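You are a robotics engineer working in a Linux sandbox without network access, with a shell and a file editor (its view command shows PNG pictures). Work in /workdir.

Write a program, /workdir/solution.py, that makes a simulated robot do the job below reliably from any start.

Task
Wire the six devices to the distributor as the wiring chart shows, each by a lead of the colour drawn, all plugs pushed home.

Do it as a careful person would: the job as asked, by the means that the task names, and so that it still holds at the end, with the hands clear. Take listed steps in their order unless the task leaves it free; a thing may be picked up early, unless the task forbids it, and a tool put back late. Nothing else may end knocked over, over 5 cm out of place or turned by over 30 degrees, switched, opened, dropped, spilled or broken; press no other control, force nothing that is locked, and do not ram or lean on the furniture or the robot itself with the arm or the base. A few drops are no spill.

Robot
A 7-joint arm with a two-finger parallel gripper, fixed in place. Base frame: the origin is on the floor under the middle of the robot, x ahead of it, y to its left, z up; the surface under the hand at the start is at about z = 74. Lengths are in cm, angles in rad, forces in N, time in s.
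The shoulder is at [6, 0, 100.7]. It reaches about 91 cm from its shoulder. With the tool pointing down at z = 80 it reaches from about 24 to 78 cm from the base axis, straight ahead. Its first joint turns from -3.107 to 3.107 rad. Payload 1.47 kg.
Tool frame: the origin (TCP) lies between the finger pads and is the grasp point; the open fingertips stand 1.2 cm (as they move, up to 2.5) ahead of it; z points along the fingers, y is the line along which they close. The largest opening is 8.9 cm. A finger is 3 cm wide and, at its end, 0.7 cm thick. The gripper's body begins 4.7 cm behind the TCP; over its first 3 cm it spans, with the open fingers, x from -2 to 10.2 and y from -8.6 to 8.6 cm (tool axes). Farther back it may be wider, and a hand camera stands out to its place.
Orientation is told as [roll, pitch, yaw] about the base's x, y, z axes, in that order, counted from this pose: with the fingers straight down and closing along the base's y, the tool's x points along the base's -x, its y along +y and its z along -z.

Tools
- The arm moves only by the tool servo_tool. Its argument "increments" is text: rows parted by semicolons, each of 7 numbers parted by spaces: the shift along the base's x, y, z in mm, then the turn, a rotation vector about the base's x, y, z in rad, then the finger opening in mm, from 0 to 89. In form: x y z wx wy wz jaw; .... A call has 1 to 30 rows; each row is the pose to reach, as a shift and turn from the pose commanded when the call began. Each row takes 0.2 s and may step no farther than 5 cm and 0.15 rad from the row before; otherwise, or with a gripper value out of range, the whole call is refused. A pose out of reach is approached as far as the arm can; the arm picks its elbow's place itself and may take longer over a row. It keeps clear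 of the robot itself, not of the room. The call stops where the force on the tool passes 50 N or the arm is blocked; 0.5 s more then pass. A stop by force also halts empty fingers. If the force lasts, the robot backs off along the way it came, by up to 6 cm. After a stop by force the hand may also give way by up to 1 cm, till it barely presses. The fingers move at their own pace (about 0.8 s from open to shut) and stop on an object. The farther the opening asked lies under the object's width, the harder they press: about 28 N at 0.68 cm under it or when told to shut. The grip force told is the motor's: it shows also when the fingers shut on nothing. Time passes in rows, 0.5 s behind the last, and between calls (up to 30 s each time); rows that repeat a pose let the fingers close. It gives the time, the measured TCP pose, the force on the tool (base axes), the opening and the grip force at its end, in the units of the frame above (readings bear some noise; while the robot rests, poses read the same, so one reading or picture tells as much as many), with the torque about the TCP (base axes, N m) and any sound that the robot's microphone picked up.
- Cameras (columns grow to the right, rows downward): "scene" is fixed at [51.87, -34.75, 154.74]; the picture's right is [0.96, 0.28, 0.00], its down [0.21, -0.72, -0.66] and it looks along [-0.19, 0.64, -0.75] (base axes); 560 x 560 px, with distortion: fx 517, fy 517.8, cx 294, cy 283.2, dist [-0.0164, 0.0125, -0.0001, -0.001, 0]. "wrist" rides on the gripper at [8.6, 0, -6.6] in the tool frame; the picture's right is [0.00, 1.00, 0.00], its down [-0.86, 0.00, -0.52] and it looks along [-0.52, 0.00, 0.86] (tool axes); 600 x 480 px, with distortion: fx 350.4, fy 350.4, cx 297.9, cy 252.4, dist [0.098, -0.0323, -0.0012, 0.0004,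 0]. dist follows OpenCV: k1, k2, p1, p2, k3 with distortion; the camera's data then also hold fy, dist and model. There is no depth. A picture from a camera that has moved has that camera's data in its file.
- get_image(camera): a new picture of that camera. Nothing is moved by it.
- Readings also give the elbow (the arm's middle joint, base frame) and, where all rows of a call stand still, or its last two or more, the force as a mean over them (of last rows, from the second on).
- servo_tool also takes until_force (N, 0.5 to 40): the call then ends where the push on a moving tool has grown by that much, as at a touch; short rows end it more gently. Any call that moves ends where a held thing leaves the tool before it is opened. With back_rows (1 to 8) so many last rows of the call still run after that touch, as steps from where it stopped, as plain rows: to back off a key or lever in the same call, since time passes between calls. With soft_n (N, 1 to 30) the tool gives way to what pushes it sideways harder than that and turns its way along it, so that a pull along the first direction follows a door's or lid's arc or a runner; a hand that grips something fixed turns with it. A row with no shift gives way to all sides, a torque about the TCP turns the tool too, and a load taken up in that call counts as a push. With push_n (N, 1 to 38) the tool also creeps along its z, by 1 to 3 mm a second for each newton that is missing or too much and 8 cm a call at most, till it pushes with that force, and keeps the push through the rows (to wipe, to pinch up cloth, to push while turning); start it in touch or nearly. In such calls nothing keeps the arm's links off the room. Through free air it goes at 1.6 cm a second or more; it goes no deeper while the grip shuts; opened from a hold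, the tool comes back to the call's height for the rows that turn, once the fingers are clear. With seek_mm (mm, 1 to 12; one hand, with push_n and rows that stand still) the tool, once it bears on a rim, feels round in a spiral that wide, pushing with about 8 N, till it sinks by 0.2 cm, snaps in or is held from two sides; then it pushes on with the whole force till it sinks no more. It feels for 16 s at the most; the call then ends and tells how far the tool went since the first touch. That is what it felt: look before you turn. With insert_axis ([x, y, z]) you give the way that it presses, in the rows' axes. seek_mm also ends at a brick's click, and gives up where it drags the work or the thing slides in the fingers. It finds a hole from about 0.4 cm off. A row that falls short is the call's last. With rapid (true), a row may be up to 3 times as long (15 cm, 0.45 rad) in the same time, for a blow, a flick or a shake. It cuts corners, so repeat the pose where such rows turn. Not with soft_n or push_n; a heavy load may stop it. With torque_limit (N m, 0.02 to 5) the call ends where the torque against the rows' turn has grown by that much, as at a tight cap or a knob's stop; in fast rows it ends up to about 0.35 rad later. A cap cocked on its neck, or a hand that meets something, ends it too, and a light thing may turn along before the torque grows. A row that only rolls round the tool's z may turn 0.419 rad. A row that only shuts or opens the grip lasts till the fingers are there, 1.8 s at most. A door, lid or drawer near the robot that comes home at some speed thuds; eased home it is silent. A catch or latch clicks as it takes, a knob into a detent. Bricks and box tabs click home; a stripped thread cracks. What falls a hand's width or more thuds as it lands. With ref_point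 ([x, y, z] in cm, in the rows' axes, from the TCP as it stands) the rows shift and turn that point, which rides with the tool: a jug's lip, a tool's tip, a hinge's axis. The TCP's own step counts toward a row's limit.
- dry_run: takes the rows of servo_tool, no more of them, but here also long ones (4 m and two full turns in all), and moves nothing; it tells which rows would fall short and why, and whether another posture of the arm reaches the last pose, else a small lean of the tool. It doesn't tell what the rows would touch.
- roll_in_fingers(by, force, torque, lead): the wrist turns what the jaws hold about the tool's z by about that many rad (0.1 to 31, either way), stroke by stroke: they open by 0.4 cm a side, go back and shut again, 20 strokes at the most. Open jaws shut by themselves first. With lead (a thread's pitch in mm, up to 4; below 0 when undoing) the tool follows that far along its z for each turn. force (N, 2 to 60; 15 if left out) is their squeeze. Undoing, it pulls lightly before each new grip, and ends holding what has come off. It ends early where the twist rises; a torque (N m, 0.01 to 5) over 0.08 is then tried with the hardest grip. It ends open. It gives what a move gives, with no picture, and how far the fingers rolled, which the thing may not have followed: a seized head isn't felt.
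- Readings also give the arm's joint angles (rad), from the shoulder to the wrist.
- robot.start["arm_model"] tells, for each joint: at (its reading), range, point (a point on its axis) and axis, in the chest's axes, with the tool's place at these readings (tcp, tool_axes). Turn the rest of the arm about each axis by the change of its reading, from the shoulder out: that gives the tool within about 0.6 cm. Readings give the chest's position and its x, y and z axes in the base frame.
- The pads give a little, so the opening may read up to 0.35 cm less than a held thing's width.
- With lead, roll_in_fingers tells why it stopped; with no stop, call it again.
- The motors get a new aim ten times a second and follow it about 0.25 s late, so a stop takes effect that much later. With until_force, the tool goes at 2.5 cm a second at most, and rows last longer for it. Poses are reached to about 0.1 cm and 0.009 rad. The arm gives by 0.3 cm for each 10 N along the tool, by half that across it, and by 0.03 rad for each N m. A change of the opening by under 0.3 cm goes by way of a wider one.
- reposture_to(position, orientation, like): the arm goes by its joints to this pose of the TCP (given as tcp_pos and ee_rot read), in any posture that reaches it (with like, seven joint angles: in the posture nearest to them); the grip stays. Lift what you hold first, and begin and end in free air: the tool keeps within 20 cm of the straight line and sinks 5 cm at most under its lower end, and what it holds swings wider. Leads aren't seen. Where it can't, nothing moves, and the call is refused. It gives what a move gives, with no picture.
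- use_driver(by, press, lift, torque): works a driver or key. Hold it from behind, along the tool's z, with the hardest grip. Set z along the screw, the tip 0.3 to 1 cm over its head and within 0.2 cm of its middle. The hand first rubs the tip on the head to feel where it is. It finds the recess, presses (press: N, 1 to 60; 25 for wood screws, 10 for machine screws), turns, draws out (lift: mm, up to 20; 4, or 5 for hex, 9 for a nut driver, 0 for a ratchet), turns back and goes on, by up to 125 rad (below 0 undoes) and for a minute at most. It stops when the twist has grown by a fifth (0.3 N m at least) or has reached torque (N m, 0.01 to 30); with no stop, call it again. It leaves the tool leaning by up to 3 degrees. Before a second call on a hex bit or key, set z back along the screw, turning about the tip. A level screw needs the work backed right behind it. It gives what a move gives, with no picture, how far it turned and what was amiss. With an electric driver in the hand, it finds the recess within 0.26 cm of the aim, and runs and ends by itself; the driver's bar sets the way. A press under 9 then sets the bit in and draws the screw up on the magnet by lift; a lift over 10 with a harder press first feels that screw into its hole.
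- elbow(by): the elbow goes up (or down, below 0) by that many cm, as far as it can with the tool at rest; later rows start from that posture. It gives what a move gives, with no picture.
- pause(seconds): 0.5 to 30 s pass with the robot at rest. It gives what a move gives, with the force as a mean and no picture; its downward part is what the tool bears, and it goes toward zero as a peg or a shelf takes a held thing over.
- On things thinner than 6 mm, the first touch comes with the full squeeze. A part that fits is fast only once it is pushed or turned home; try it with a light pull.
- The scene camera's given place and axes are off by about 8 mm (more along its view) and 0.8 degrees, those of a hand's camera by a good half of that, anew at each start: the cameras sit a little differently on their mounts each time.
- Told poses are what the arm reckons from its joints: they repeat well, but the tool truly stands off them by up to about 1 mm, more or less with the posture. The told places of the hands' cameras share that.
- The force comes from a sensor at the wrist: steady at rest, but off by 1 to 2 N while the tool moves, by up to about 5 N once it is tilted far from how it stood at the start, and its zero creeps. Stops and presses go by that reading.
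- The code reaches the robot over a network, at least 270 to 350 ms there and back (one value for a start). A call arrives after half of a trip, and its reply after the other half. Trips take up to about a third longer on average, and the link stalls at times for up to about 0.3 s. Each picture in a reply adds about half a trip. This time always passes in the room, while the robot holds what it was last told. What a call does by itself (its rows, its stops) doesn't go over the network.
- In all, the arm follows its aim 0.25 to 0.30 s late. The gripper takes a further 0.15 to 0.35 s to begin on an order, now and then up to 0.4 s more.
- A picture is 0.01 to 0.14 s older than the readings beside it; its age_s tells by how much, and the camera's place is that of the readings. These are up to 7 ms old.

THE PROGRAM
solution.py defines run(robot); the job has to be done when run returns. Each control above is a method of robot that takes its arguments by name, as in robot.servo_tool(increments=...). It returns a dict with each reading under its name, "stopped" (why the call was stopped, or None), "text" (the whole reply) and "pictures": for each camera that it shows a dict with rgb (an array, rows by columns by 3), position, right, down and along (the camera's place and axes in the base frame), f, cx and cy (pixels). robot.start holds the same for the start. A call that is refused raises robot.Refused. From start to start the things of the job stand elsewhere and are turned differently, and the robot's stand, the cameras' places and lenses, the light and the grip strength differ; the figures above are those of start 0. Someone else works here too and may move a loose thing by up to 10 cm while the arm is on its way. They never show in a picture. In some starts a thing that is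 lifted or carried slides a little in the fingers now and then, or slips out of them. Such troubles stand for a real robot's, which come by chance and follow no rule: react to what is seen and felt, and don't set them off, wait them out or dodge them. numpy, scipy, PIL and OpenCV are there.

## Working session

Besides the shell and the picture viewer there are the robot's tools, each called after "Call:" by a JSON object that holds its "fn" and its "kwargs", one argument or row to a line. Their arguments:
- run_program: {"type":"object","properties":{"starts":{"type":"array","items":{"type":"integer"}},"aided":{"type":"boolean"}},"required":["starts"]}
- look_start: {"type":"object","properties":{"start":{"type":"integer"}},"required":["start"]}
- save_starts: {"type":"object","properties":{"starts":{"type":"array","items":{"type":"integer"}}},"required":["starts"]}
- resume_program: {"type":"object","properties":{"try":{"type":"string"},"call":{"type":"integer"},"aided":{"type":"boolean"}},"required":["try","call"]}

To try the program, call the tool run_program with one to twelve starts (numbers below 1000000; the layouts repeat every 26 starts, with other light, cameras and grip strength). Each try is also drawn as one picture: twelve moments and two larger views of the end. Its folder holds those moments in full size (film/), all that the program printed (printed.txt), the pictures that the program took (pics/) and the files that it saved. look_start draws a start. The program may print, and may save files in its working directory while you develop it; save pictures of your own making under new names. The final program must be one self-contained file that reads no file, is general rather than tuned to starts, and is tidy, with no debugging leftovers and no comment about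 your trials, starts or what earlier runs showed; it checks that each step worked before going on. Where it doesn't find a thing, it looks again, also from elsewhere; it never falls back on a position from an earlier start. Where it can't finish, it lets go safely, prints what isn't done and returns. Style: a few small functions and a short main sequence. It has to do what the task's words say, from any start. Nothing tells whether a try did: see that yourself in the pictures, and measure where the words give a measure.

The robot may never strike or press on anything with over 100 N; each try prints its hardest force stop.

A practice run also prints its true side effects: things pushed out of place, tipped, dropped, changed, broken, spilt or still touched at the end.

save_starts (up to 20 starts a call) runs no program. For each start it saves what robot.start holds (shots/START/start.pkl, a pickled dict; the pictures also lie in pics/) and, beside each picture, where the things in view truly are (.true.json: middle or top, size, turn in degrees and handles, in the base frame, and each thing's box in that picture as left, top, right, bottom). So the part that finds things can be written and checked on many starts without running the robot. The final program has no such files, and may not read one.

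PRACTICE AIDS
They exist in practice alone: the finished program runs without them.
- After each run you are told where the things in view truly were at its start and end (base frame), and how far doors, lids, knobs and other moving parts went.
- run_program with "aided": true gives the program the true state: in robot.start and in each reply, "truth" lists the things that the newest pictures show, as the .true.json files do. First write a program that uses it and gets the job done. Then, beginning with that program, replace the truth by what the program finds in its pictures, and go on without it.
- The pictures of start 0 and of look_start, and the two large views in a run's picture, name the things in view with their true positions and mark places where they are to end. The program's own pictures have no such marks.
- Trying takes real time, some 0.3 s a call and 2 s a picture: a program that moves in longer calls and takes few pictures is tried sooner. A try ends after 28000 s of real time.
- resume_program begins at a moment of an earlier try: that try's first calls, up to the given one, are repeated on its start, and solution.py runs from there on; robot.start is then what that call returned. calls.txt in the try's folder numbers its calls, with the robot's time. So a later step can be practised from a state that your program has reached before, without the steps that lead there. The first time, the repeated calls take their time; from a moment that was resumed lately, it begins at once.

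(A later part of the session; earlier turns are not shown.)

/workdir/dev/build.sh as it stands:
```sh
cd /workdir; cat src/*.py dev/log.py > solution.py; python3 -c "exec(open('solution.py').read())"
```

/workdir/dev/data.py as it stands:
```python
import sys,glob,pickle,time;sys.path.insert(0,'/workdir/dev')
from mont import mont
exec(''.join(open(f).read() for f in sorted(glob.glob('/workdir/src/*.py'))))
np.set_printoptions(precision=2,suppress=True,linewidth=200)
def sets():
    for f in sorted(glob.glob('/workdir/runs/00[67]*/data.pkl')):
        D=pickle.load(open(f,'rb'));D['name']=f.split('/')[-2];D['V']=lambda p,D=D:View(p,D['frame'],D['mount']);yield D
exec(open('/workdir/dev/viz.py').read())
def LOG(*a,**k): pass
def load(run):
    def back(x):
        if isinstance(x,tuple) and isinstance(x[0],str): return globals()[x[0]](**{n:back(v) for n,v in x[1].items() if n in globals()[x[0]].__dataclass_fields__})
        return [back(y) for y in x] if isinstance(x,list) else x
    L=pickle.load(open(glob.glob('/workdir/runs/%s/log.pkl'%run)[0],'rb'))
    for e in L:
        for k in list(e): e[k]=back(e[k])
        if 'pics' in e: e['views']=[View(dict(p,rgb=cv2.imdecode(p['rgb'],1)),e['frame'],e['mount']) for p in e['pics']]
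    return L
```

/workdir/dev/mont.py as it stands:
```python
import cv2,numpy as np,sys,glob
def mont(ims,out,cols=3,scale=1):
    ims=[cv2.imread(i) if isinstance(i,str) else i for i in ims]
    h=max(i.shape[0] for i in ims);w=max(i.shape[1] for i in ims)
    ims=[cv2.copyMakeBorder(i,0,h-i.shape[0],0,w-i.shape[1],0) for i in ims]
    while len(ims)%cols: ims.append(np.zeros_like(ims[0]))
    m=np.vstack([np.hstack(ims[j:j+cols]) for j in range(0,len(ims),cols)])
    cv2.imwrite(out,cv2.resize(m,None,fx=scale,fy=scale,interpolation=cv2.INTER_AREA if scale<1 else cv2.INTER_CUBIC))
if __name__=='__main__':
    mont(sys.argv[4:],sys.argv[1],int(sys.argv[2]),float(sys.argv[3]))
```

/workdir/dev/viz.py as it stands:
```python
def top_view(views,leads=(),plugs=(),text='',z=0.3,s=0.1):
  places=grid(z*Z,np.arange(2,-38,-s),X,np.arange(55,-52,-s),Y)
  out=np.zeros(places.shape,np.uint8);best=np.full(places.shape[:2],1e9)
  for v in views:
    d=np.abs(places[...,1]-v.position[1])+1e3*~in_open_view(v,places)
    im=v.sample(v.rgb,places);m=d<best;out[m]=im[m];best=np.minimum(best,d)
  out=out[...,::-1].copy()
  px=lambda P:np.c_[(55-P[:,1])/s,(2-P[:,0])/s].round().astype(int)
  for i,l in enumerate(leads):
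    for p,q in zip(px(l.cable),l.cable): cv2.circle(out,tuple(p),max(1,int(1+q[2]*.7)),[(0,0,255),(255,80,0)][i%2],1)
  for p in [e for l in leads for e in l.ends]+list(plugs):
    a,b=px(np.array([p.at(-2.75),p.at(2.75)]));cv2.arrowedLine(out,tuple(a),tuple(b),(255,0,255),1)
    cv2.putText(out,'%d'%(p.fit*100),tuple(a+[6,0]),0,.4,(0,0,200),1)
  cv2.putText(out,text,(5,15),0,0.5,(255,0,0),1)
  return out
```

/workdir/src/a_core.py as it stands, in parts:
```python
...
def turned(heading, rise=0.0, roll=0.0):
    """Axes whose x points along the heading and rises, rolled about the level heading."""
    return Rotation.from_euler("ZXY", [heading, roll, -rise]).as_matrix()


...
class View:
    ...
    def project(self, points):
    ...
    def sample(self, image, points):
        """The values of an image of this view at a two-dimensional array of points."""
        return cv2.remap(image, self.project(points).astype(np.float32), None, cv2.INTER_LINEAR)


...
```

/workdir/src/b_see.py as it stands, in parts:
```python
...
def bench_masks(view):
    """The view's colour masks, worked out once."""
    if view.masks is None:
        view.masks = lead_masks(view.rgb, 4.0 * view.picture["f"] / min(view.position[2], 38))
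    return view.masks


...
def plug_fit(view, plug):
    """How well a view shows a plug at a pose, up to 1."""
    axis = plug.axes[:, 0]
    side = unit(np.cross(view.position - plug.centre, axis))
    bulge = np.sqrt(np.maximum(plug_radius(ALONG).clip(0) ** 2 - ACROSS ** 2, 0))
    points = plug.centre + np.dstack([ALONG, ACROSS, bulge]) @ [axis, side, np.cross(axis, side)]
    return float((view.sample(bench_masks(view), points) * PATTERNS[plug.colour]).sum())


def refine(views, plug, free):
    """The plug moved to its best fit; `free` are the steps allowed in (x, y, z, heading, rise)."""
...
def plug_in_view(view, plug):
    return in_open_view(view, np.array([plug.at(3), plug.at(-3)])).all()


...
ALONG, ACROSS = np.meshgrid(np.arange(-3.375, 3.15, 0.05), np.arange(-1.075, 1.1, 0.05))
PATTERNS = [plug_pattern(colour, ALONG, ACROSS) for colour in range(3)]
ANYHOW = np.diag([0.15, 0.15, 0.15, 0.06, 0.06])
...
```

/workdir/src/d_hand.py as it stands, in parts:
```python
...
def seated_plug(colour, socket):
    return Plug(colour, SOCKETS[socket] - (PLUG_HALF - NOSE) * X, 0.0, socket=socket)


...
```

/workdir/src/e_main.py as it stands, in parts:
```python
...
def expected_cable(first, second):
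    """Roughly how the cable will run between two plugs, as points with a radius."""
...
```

View /workdir/tmp/m1.png

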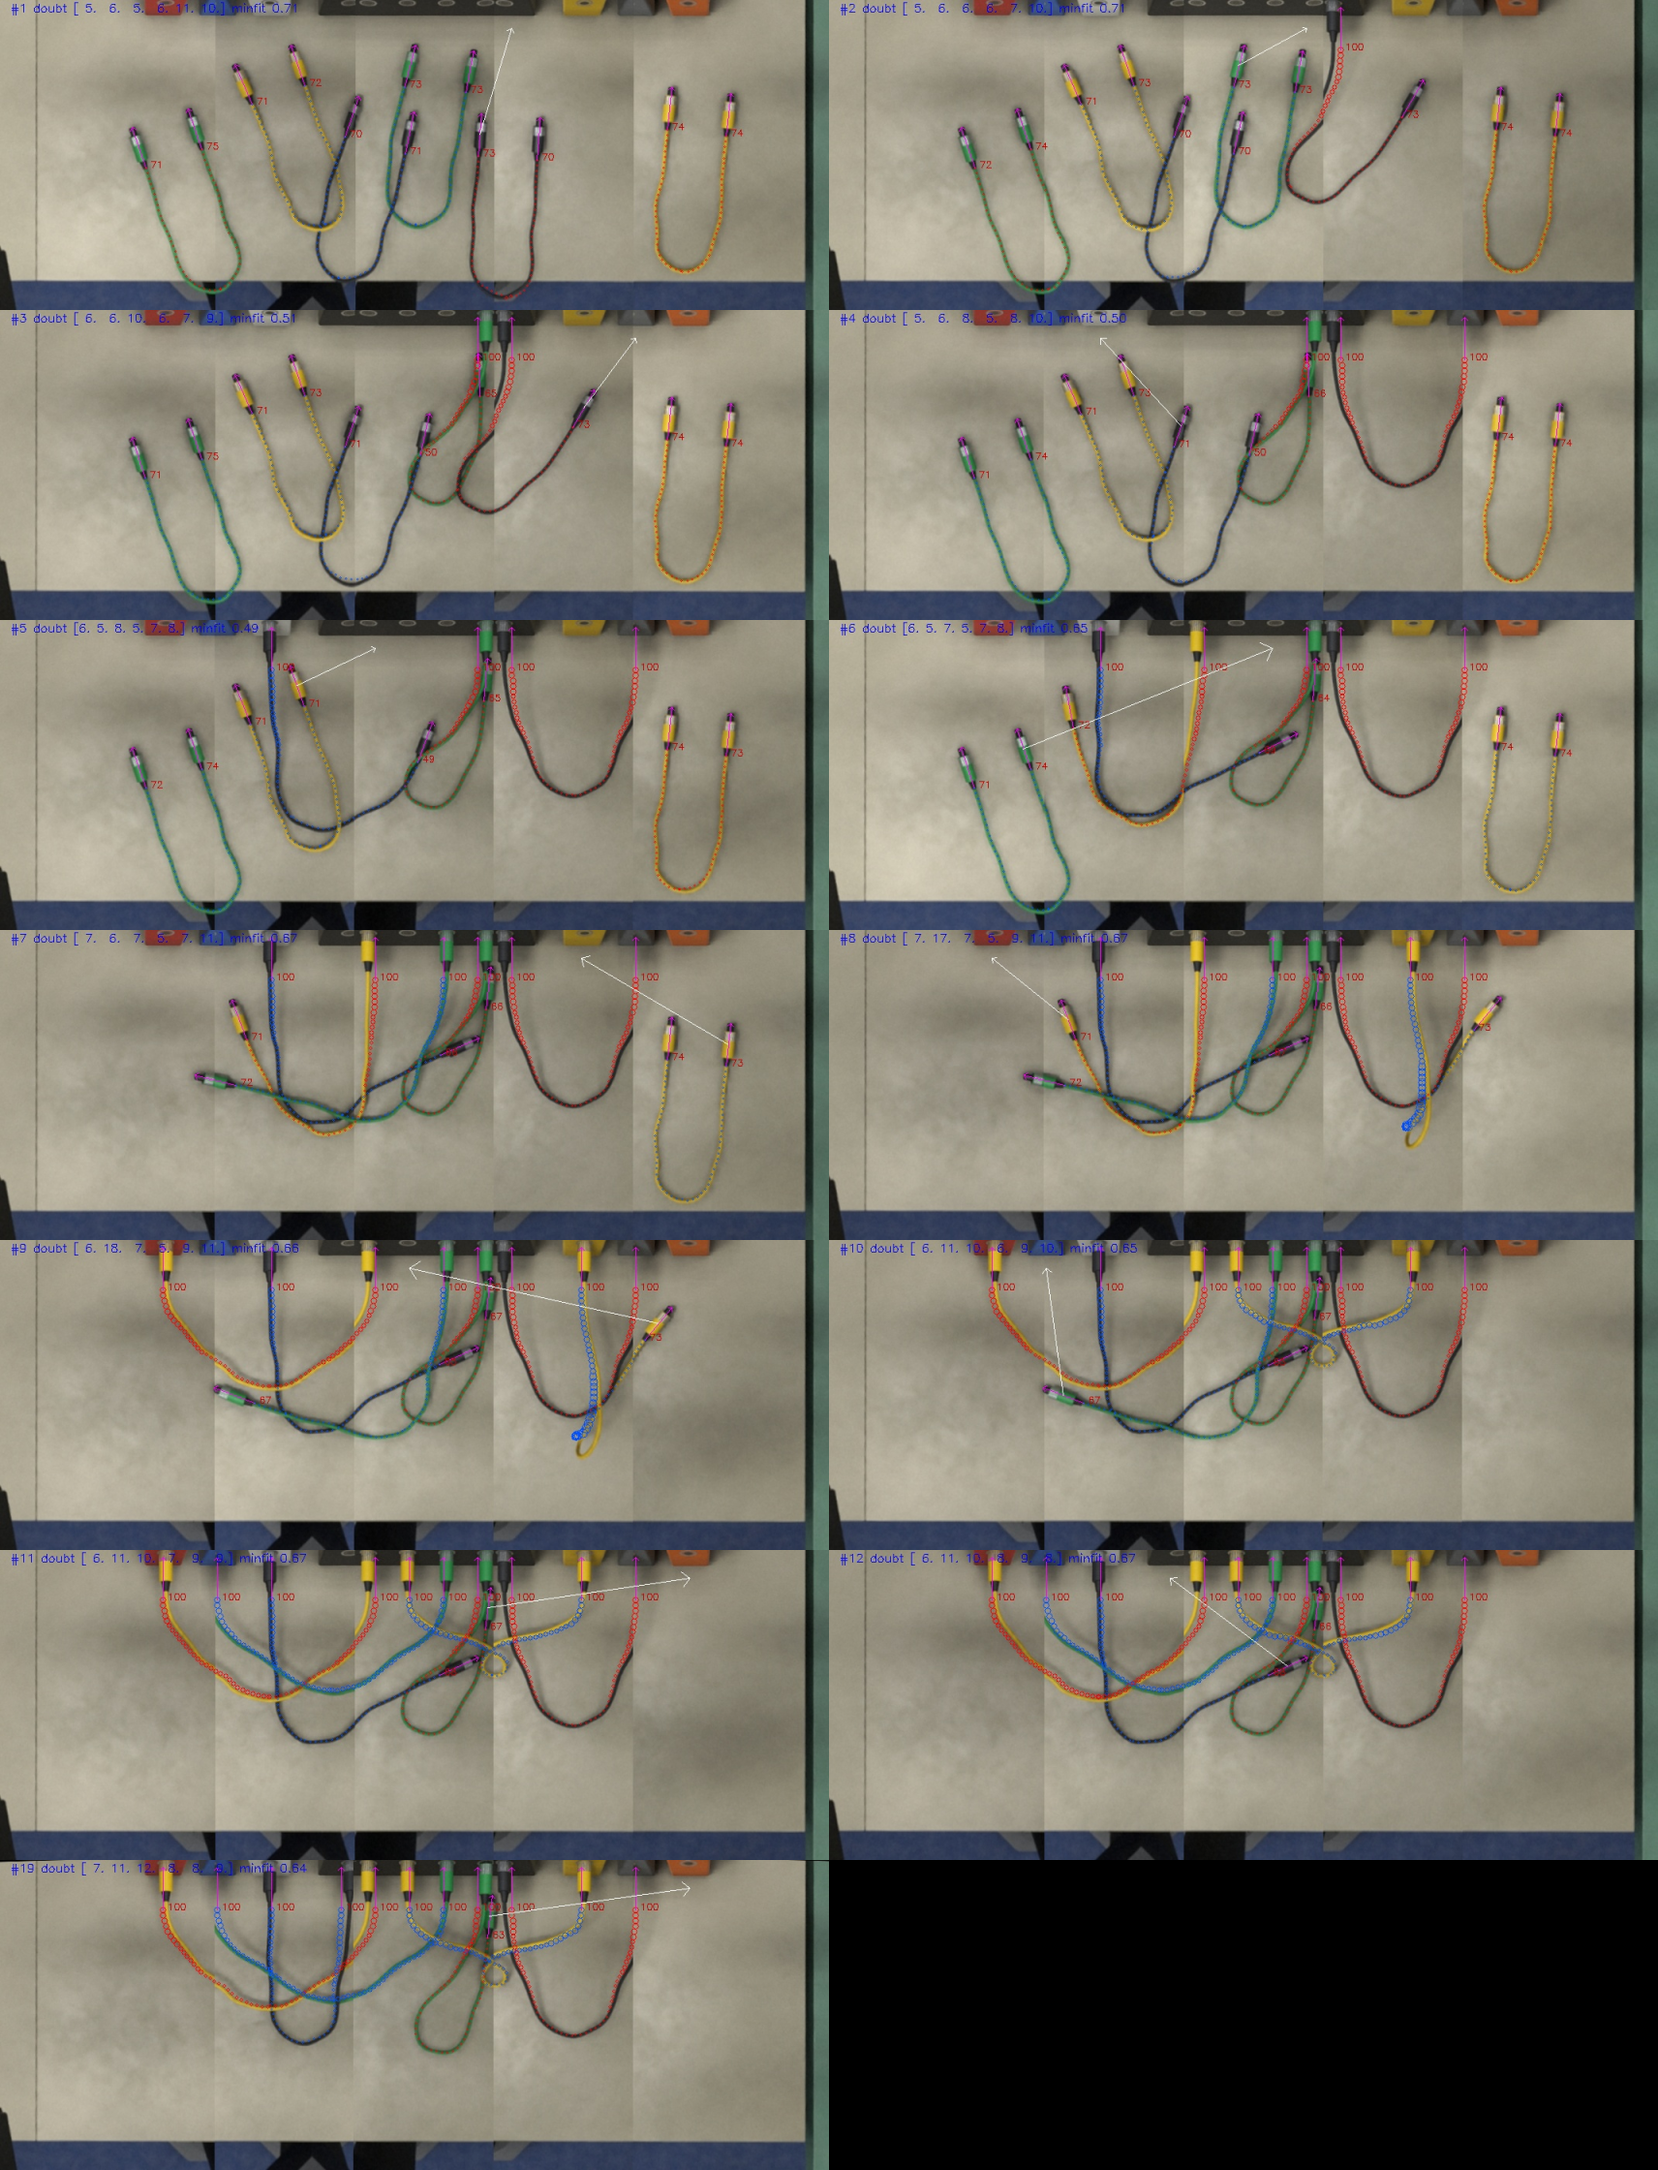

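```bash
cd /workdir
cat > /tmp/t.py <<'E'
exec(open('dev/data.py').read())
ims=[]
for r,sel in (('010_start21',(0,1,3,6,7,13,18,19,20,21)),('010_start31',(0,1,2,3,9,19,20,21))):
 H=[e for e in load(r) if e['kind']=='held']
 for i in sel:
  e=H[i];v=e['views'][0];im=v.rgb[...,::-1].copy();g=e['grip']
  A=e['axes']@np.diag([1,-1,-1])@turned(0,-g.tilt);c=e['pos']-A@g.offset
  for al,rad in((2.75,.44),(1.65,.75),(.45,.75)):
    a=np.linspace(0,6.3,14);P=v.project(c+np.c_[a*0+al,rad*np.cos(a),rad*np.sin(a)]@A.T)
    for p in P.round().astype(int): im[p[1],p[0]]=(0,0,255)
  im=cv2.resize(im[170:400,220:380],None,fx=1.3,fy=1.3);cv2.putText(im,'%d t%.2f'%(e['call'],g.tilt),(3,15),0,.5,(255,0,0));ims.append(im)
mont(ims,'tmp/m1.png',9)
E
python3 /tmp/t.py
```

```text
(no output)
```

View /workdir/tmp/m1.png

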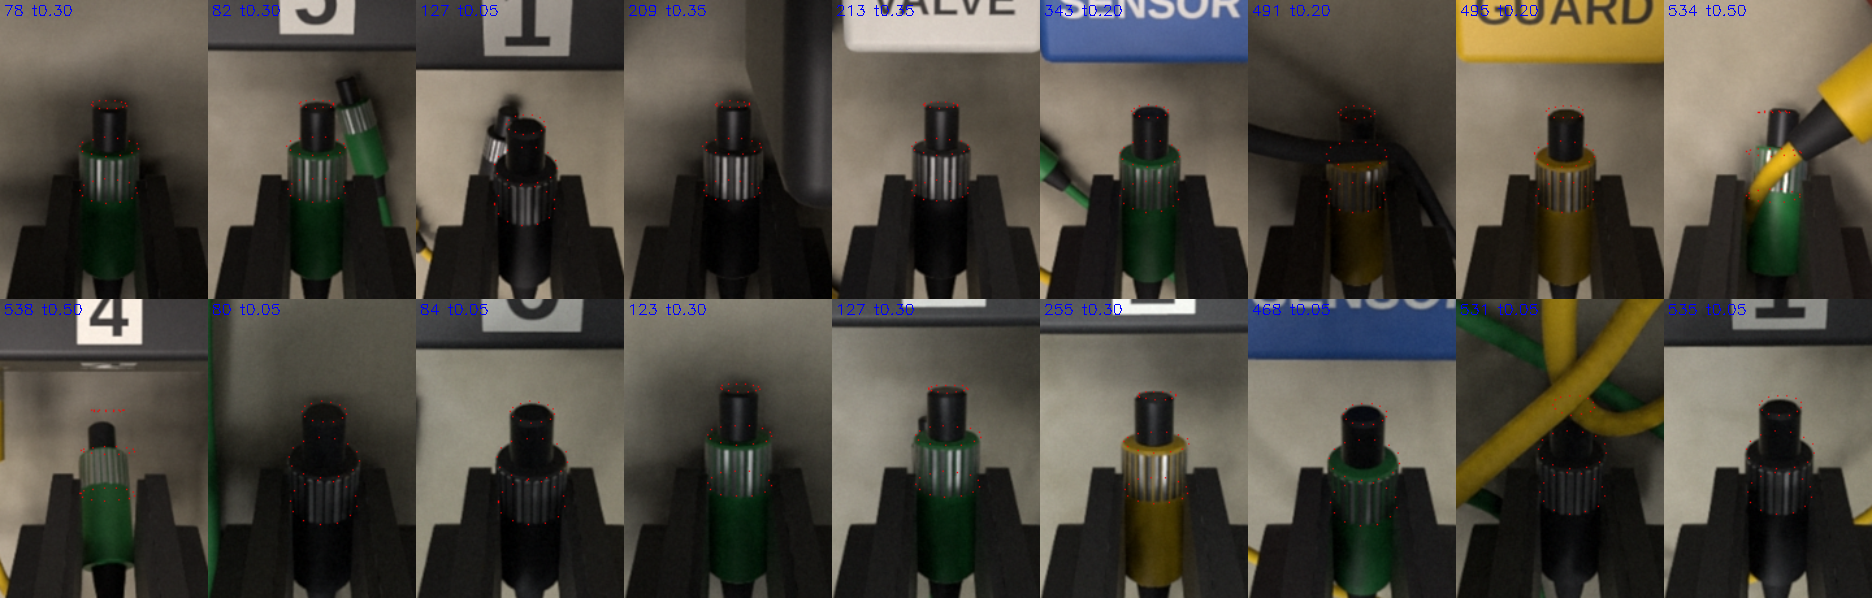

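```bash
cd /workdir && python3 - <<'E'
s=open('src/b_see.py').read()
s=s.replace("""    return float((view.sample(bench_masks(view), points) * PATTERNS[plug.colour]).sum())
""","""    match = view.sample(bench_masks(view), points) * PATTERNS[plug.colour]
    return float(match.sum() if plug.socket is None else match[ALONG < -0.6].sum())
""")
open('src/b_see.py','w').write(s)
E
cat > /tmp/t.py <<'E'
exec(open('dev/data.py').read())
col=[0,1,2,2,0,0,1,1,2,0,2,1]
for r in ('010_start21','010_start31'):
 S=[e for e in load(r) if e['kind']=='survey']
 for e in (S[1],S[5],S[12],S[-1]):
  R=[]
  for s in range(12):
    p=seated_plug(col[s],s);V=[v for v in e['views'] if plug_in_view(v,p)];q=refine(V,p,ANYHOW[:2]);R.append([len(V),q.fit,*(q.centre-p.centre)[:2]])
  print(np.array(R).T,sorted(p.socket for p in e['plugs'] if p.socket is not None))
 for l in S[12]['leads']:
  if None not in [p.socket for p in l.ends]:
    c=expected_cable(*l.ends);print([p.socket for p in l.ends],l.cable[:,0].min().round(1),c[:,0].min().round(1),np.linalg.norm(l.cable[:,None,:2]-c[:,:2],axis=2).min(1).max().round(1),l.cable[::6,2])
E
python3 /tmp/t.py
```

```text
[[ 1.    1.    1.    2.    1.    1.    1.    2.    2.    1.    1.    0.  ]
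 [-0.   -0.   -0.   -0.   -0.   -0.   -0.   -0.   -0.   -0.   -0.     nan]
 [ 0.    0.    0.    0.    0.    0.    0.    0.56  0.    0.    0.    0.  ]
 [ 0.    0.    0.    0.    0.    0.    0.   -0.45  0.    0.    0.    0.  ]] []
[[ 2.    2.    1.    2.    2.    1.    2.    2.    2.    1.    2.    1.  ]
 [-0.   -0.    0.44  0.41  0.4  -0.   -0.    0.38 -0.   -0.   -0.   -0.  ]
 [ 0.    0.   -0.01  0.09 -0.06  0.    0.   -0.1   0.23  0.    0.    0.  ]
 [ 0.    0.   -0.01  0.    0.01  0.    0.   -0.   -0.3   0.    0.    0.  ]] [2, 3, 4, 7]
[[ 1.    2.    1.    2.    1.    1.    1.    1.    1.    1.    1.    1.  ]
 [ 0.38  0.43  0.44  0.41  0.39  0.4  -0.    0.39  0.35  0.39  0.4  -0.  ]
 [-0.03 -0.03  0.01  0.1  -0.02 -0.05  0.   -0.11  0.12 -0.13  0.07  0.  ]
 [-0.01  0.04 -0.01 -0.    0.01 -0.02  0.    0.02  0.01  0.05  0.06  0.  ]] [0, 1, 2, 3, 4, 5, 7, 8, 9, 10]
[[ 0.  0.  0.  0.  0.  0.  0.  0.  0.  0.  0.  0.]
 [nan nan nan nan nan nan nan nan nan nan nan nan]
 [ 0.  0.  0.  0.  0.  0.  0.  0.  0.  0.  0.  0.]
 [ 0.  0.  0.  0.  0.  0.  0.  0.  0.  0.  0.  0.]] [0, 1, 2, 3, 4, 5, 7, 8, 9, 10]
[4, 0] -16.6 -15.6 1.1 [5.   4.47 3.3  2.66 1.61 1.3  1.83 2.99 4.05 5.  ]
[5, 9] -18.9 -18.1 1.0 [5.   4.05 3.3  2.14 1.3  1.29 1.82 2.46 3.42 4.68]
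[3, 2] -21.6 -23.1 1.5 [5.   4.05 2.68 1.42 0.57 0.46 0.98 2.04 3.2  4.47]
[10, 8] -20.4 -20.6 1.5 [5.   4.68 2.54 1.69 0.74 0.46 0.99 2.15 3.42 4.68]
[[ 0.  0.  0.  0.  0.  0.  0.  0.  0.  0.  0.  0.]
 [nan nan nan nan nan nan nan nan nan nan nan nan]
 [ 0.  0.  0.  0.  0.  0.  0.  0.  0.  0.  0.  0.]
 [ 0.  0.  0.  0.  0.  0.  0.  0.  0.  0.  0.  0.]] []
[[ 0.  0.  0.  0.  0.  0.  0.  0.  0.  0.  0.  0.]
 [nan nan nan nan nan nan nan nan nan nan nan nan]
 [ 0.  0.  0.  0.  0.  0.  0.  0.  0.  0.  0.  0.]
 [ 0.  0.  0.  0.  0.  0.  0.  0.  0.  0.  0.  0.]] [2, 7, 8, 10]
[[ 0.  0.  0.  0.  0.  0.  0.  0.  0.  0.  0.  0.]
 [nan nan nan nan nan nan nan nan nan nan nan nan]
 [ 0.  0.  0.  0.  0.  0.  0.  0.  0.  0.  0.  0.]
 [ 0.  0.  0.  0.  0.  0.  0.  0.  0.  0.  0.  0.]] [0, 1, 2, 4, 5, 6, 7, 8, 9, 10]
[[ 0.  0.  0.  0.  0.  0.  0.  0.  0.  0.  0.  0.]
 [nan nan nan nan nan nan nan nan nan nan nan nan]
 [ 0.  0.  0.  0.  0.  0.  0.  0.  0.  0.  0.  0.]
 [ 0.  0.  0.  0.  0.  0.  0.  0.  0.  0.  0.  0.]] [0, 1, 2, 3, 4, 5, 6, 7, 8, 9, 10]
[4, 0] -16.9 -15.6 1.4 [5.   4.05 3.2  2.88 2.88 2.88 2.88 3.2  3.62 4.68]
[9, 5] -14.2 -18.1 7.9 [5.   5.   4.05 2.78 1.52 0.23 2.51 4.37 5.   5.  ]
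[6, 1] -16.0 -14.4 1.6 [5.   3.95 3.31 2.88 2.88 3.62 3.62 3.62 4.26 5.  ]
[8, 10] -20.6 -20.6 1.1 [5.   4.37 2.92 1.76 0.59 0.47 1.11 2.37 3.64 5.  ]
numpy/_core/fromnumeric.py:3860: RuntimeWarning: Mean of empty slice.
  return _methods._mean(a, axis=axis, dtype=dtype,
numpy/_core/_methods.py:144: RuntimeWarning: invalid value encountered in scalar divide
  ret = ret.dtype.type(ret / rcount)
```

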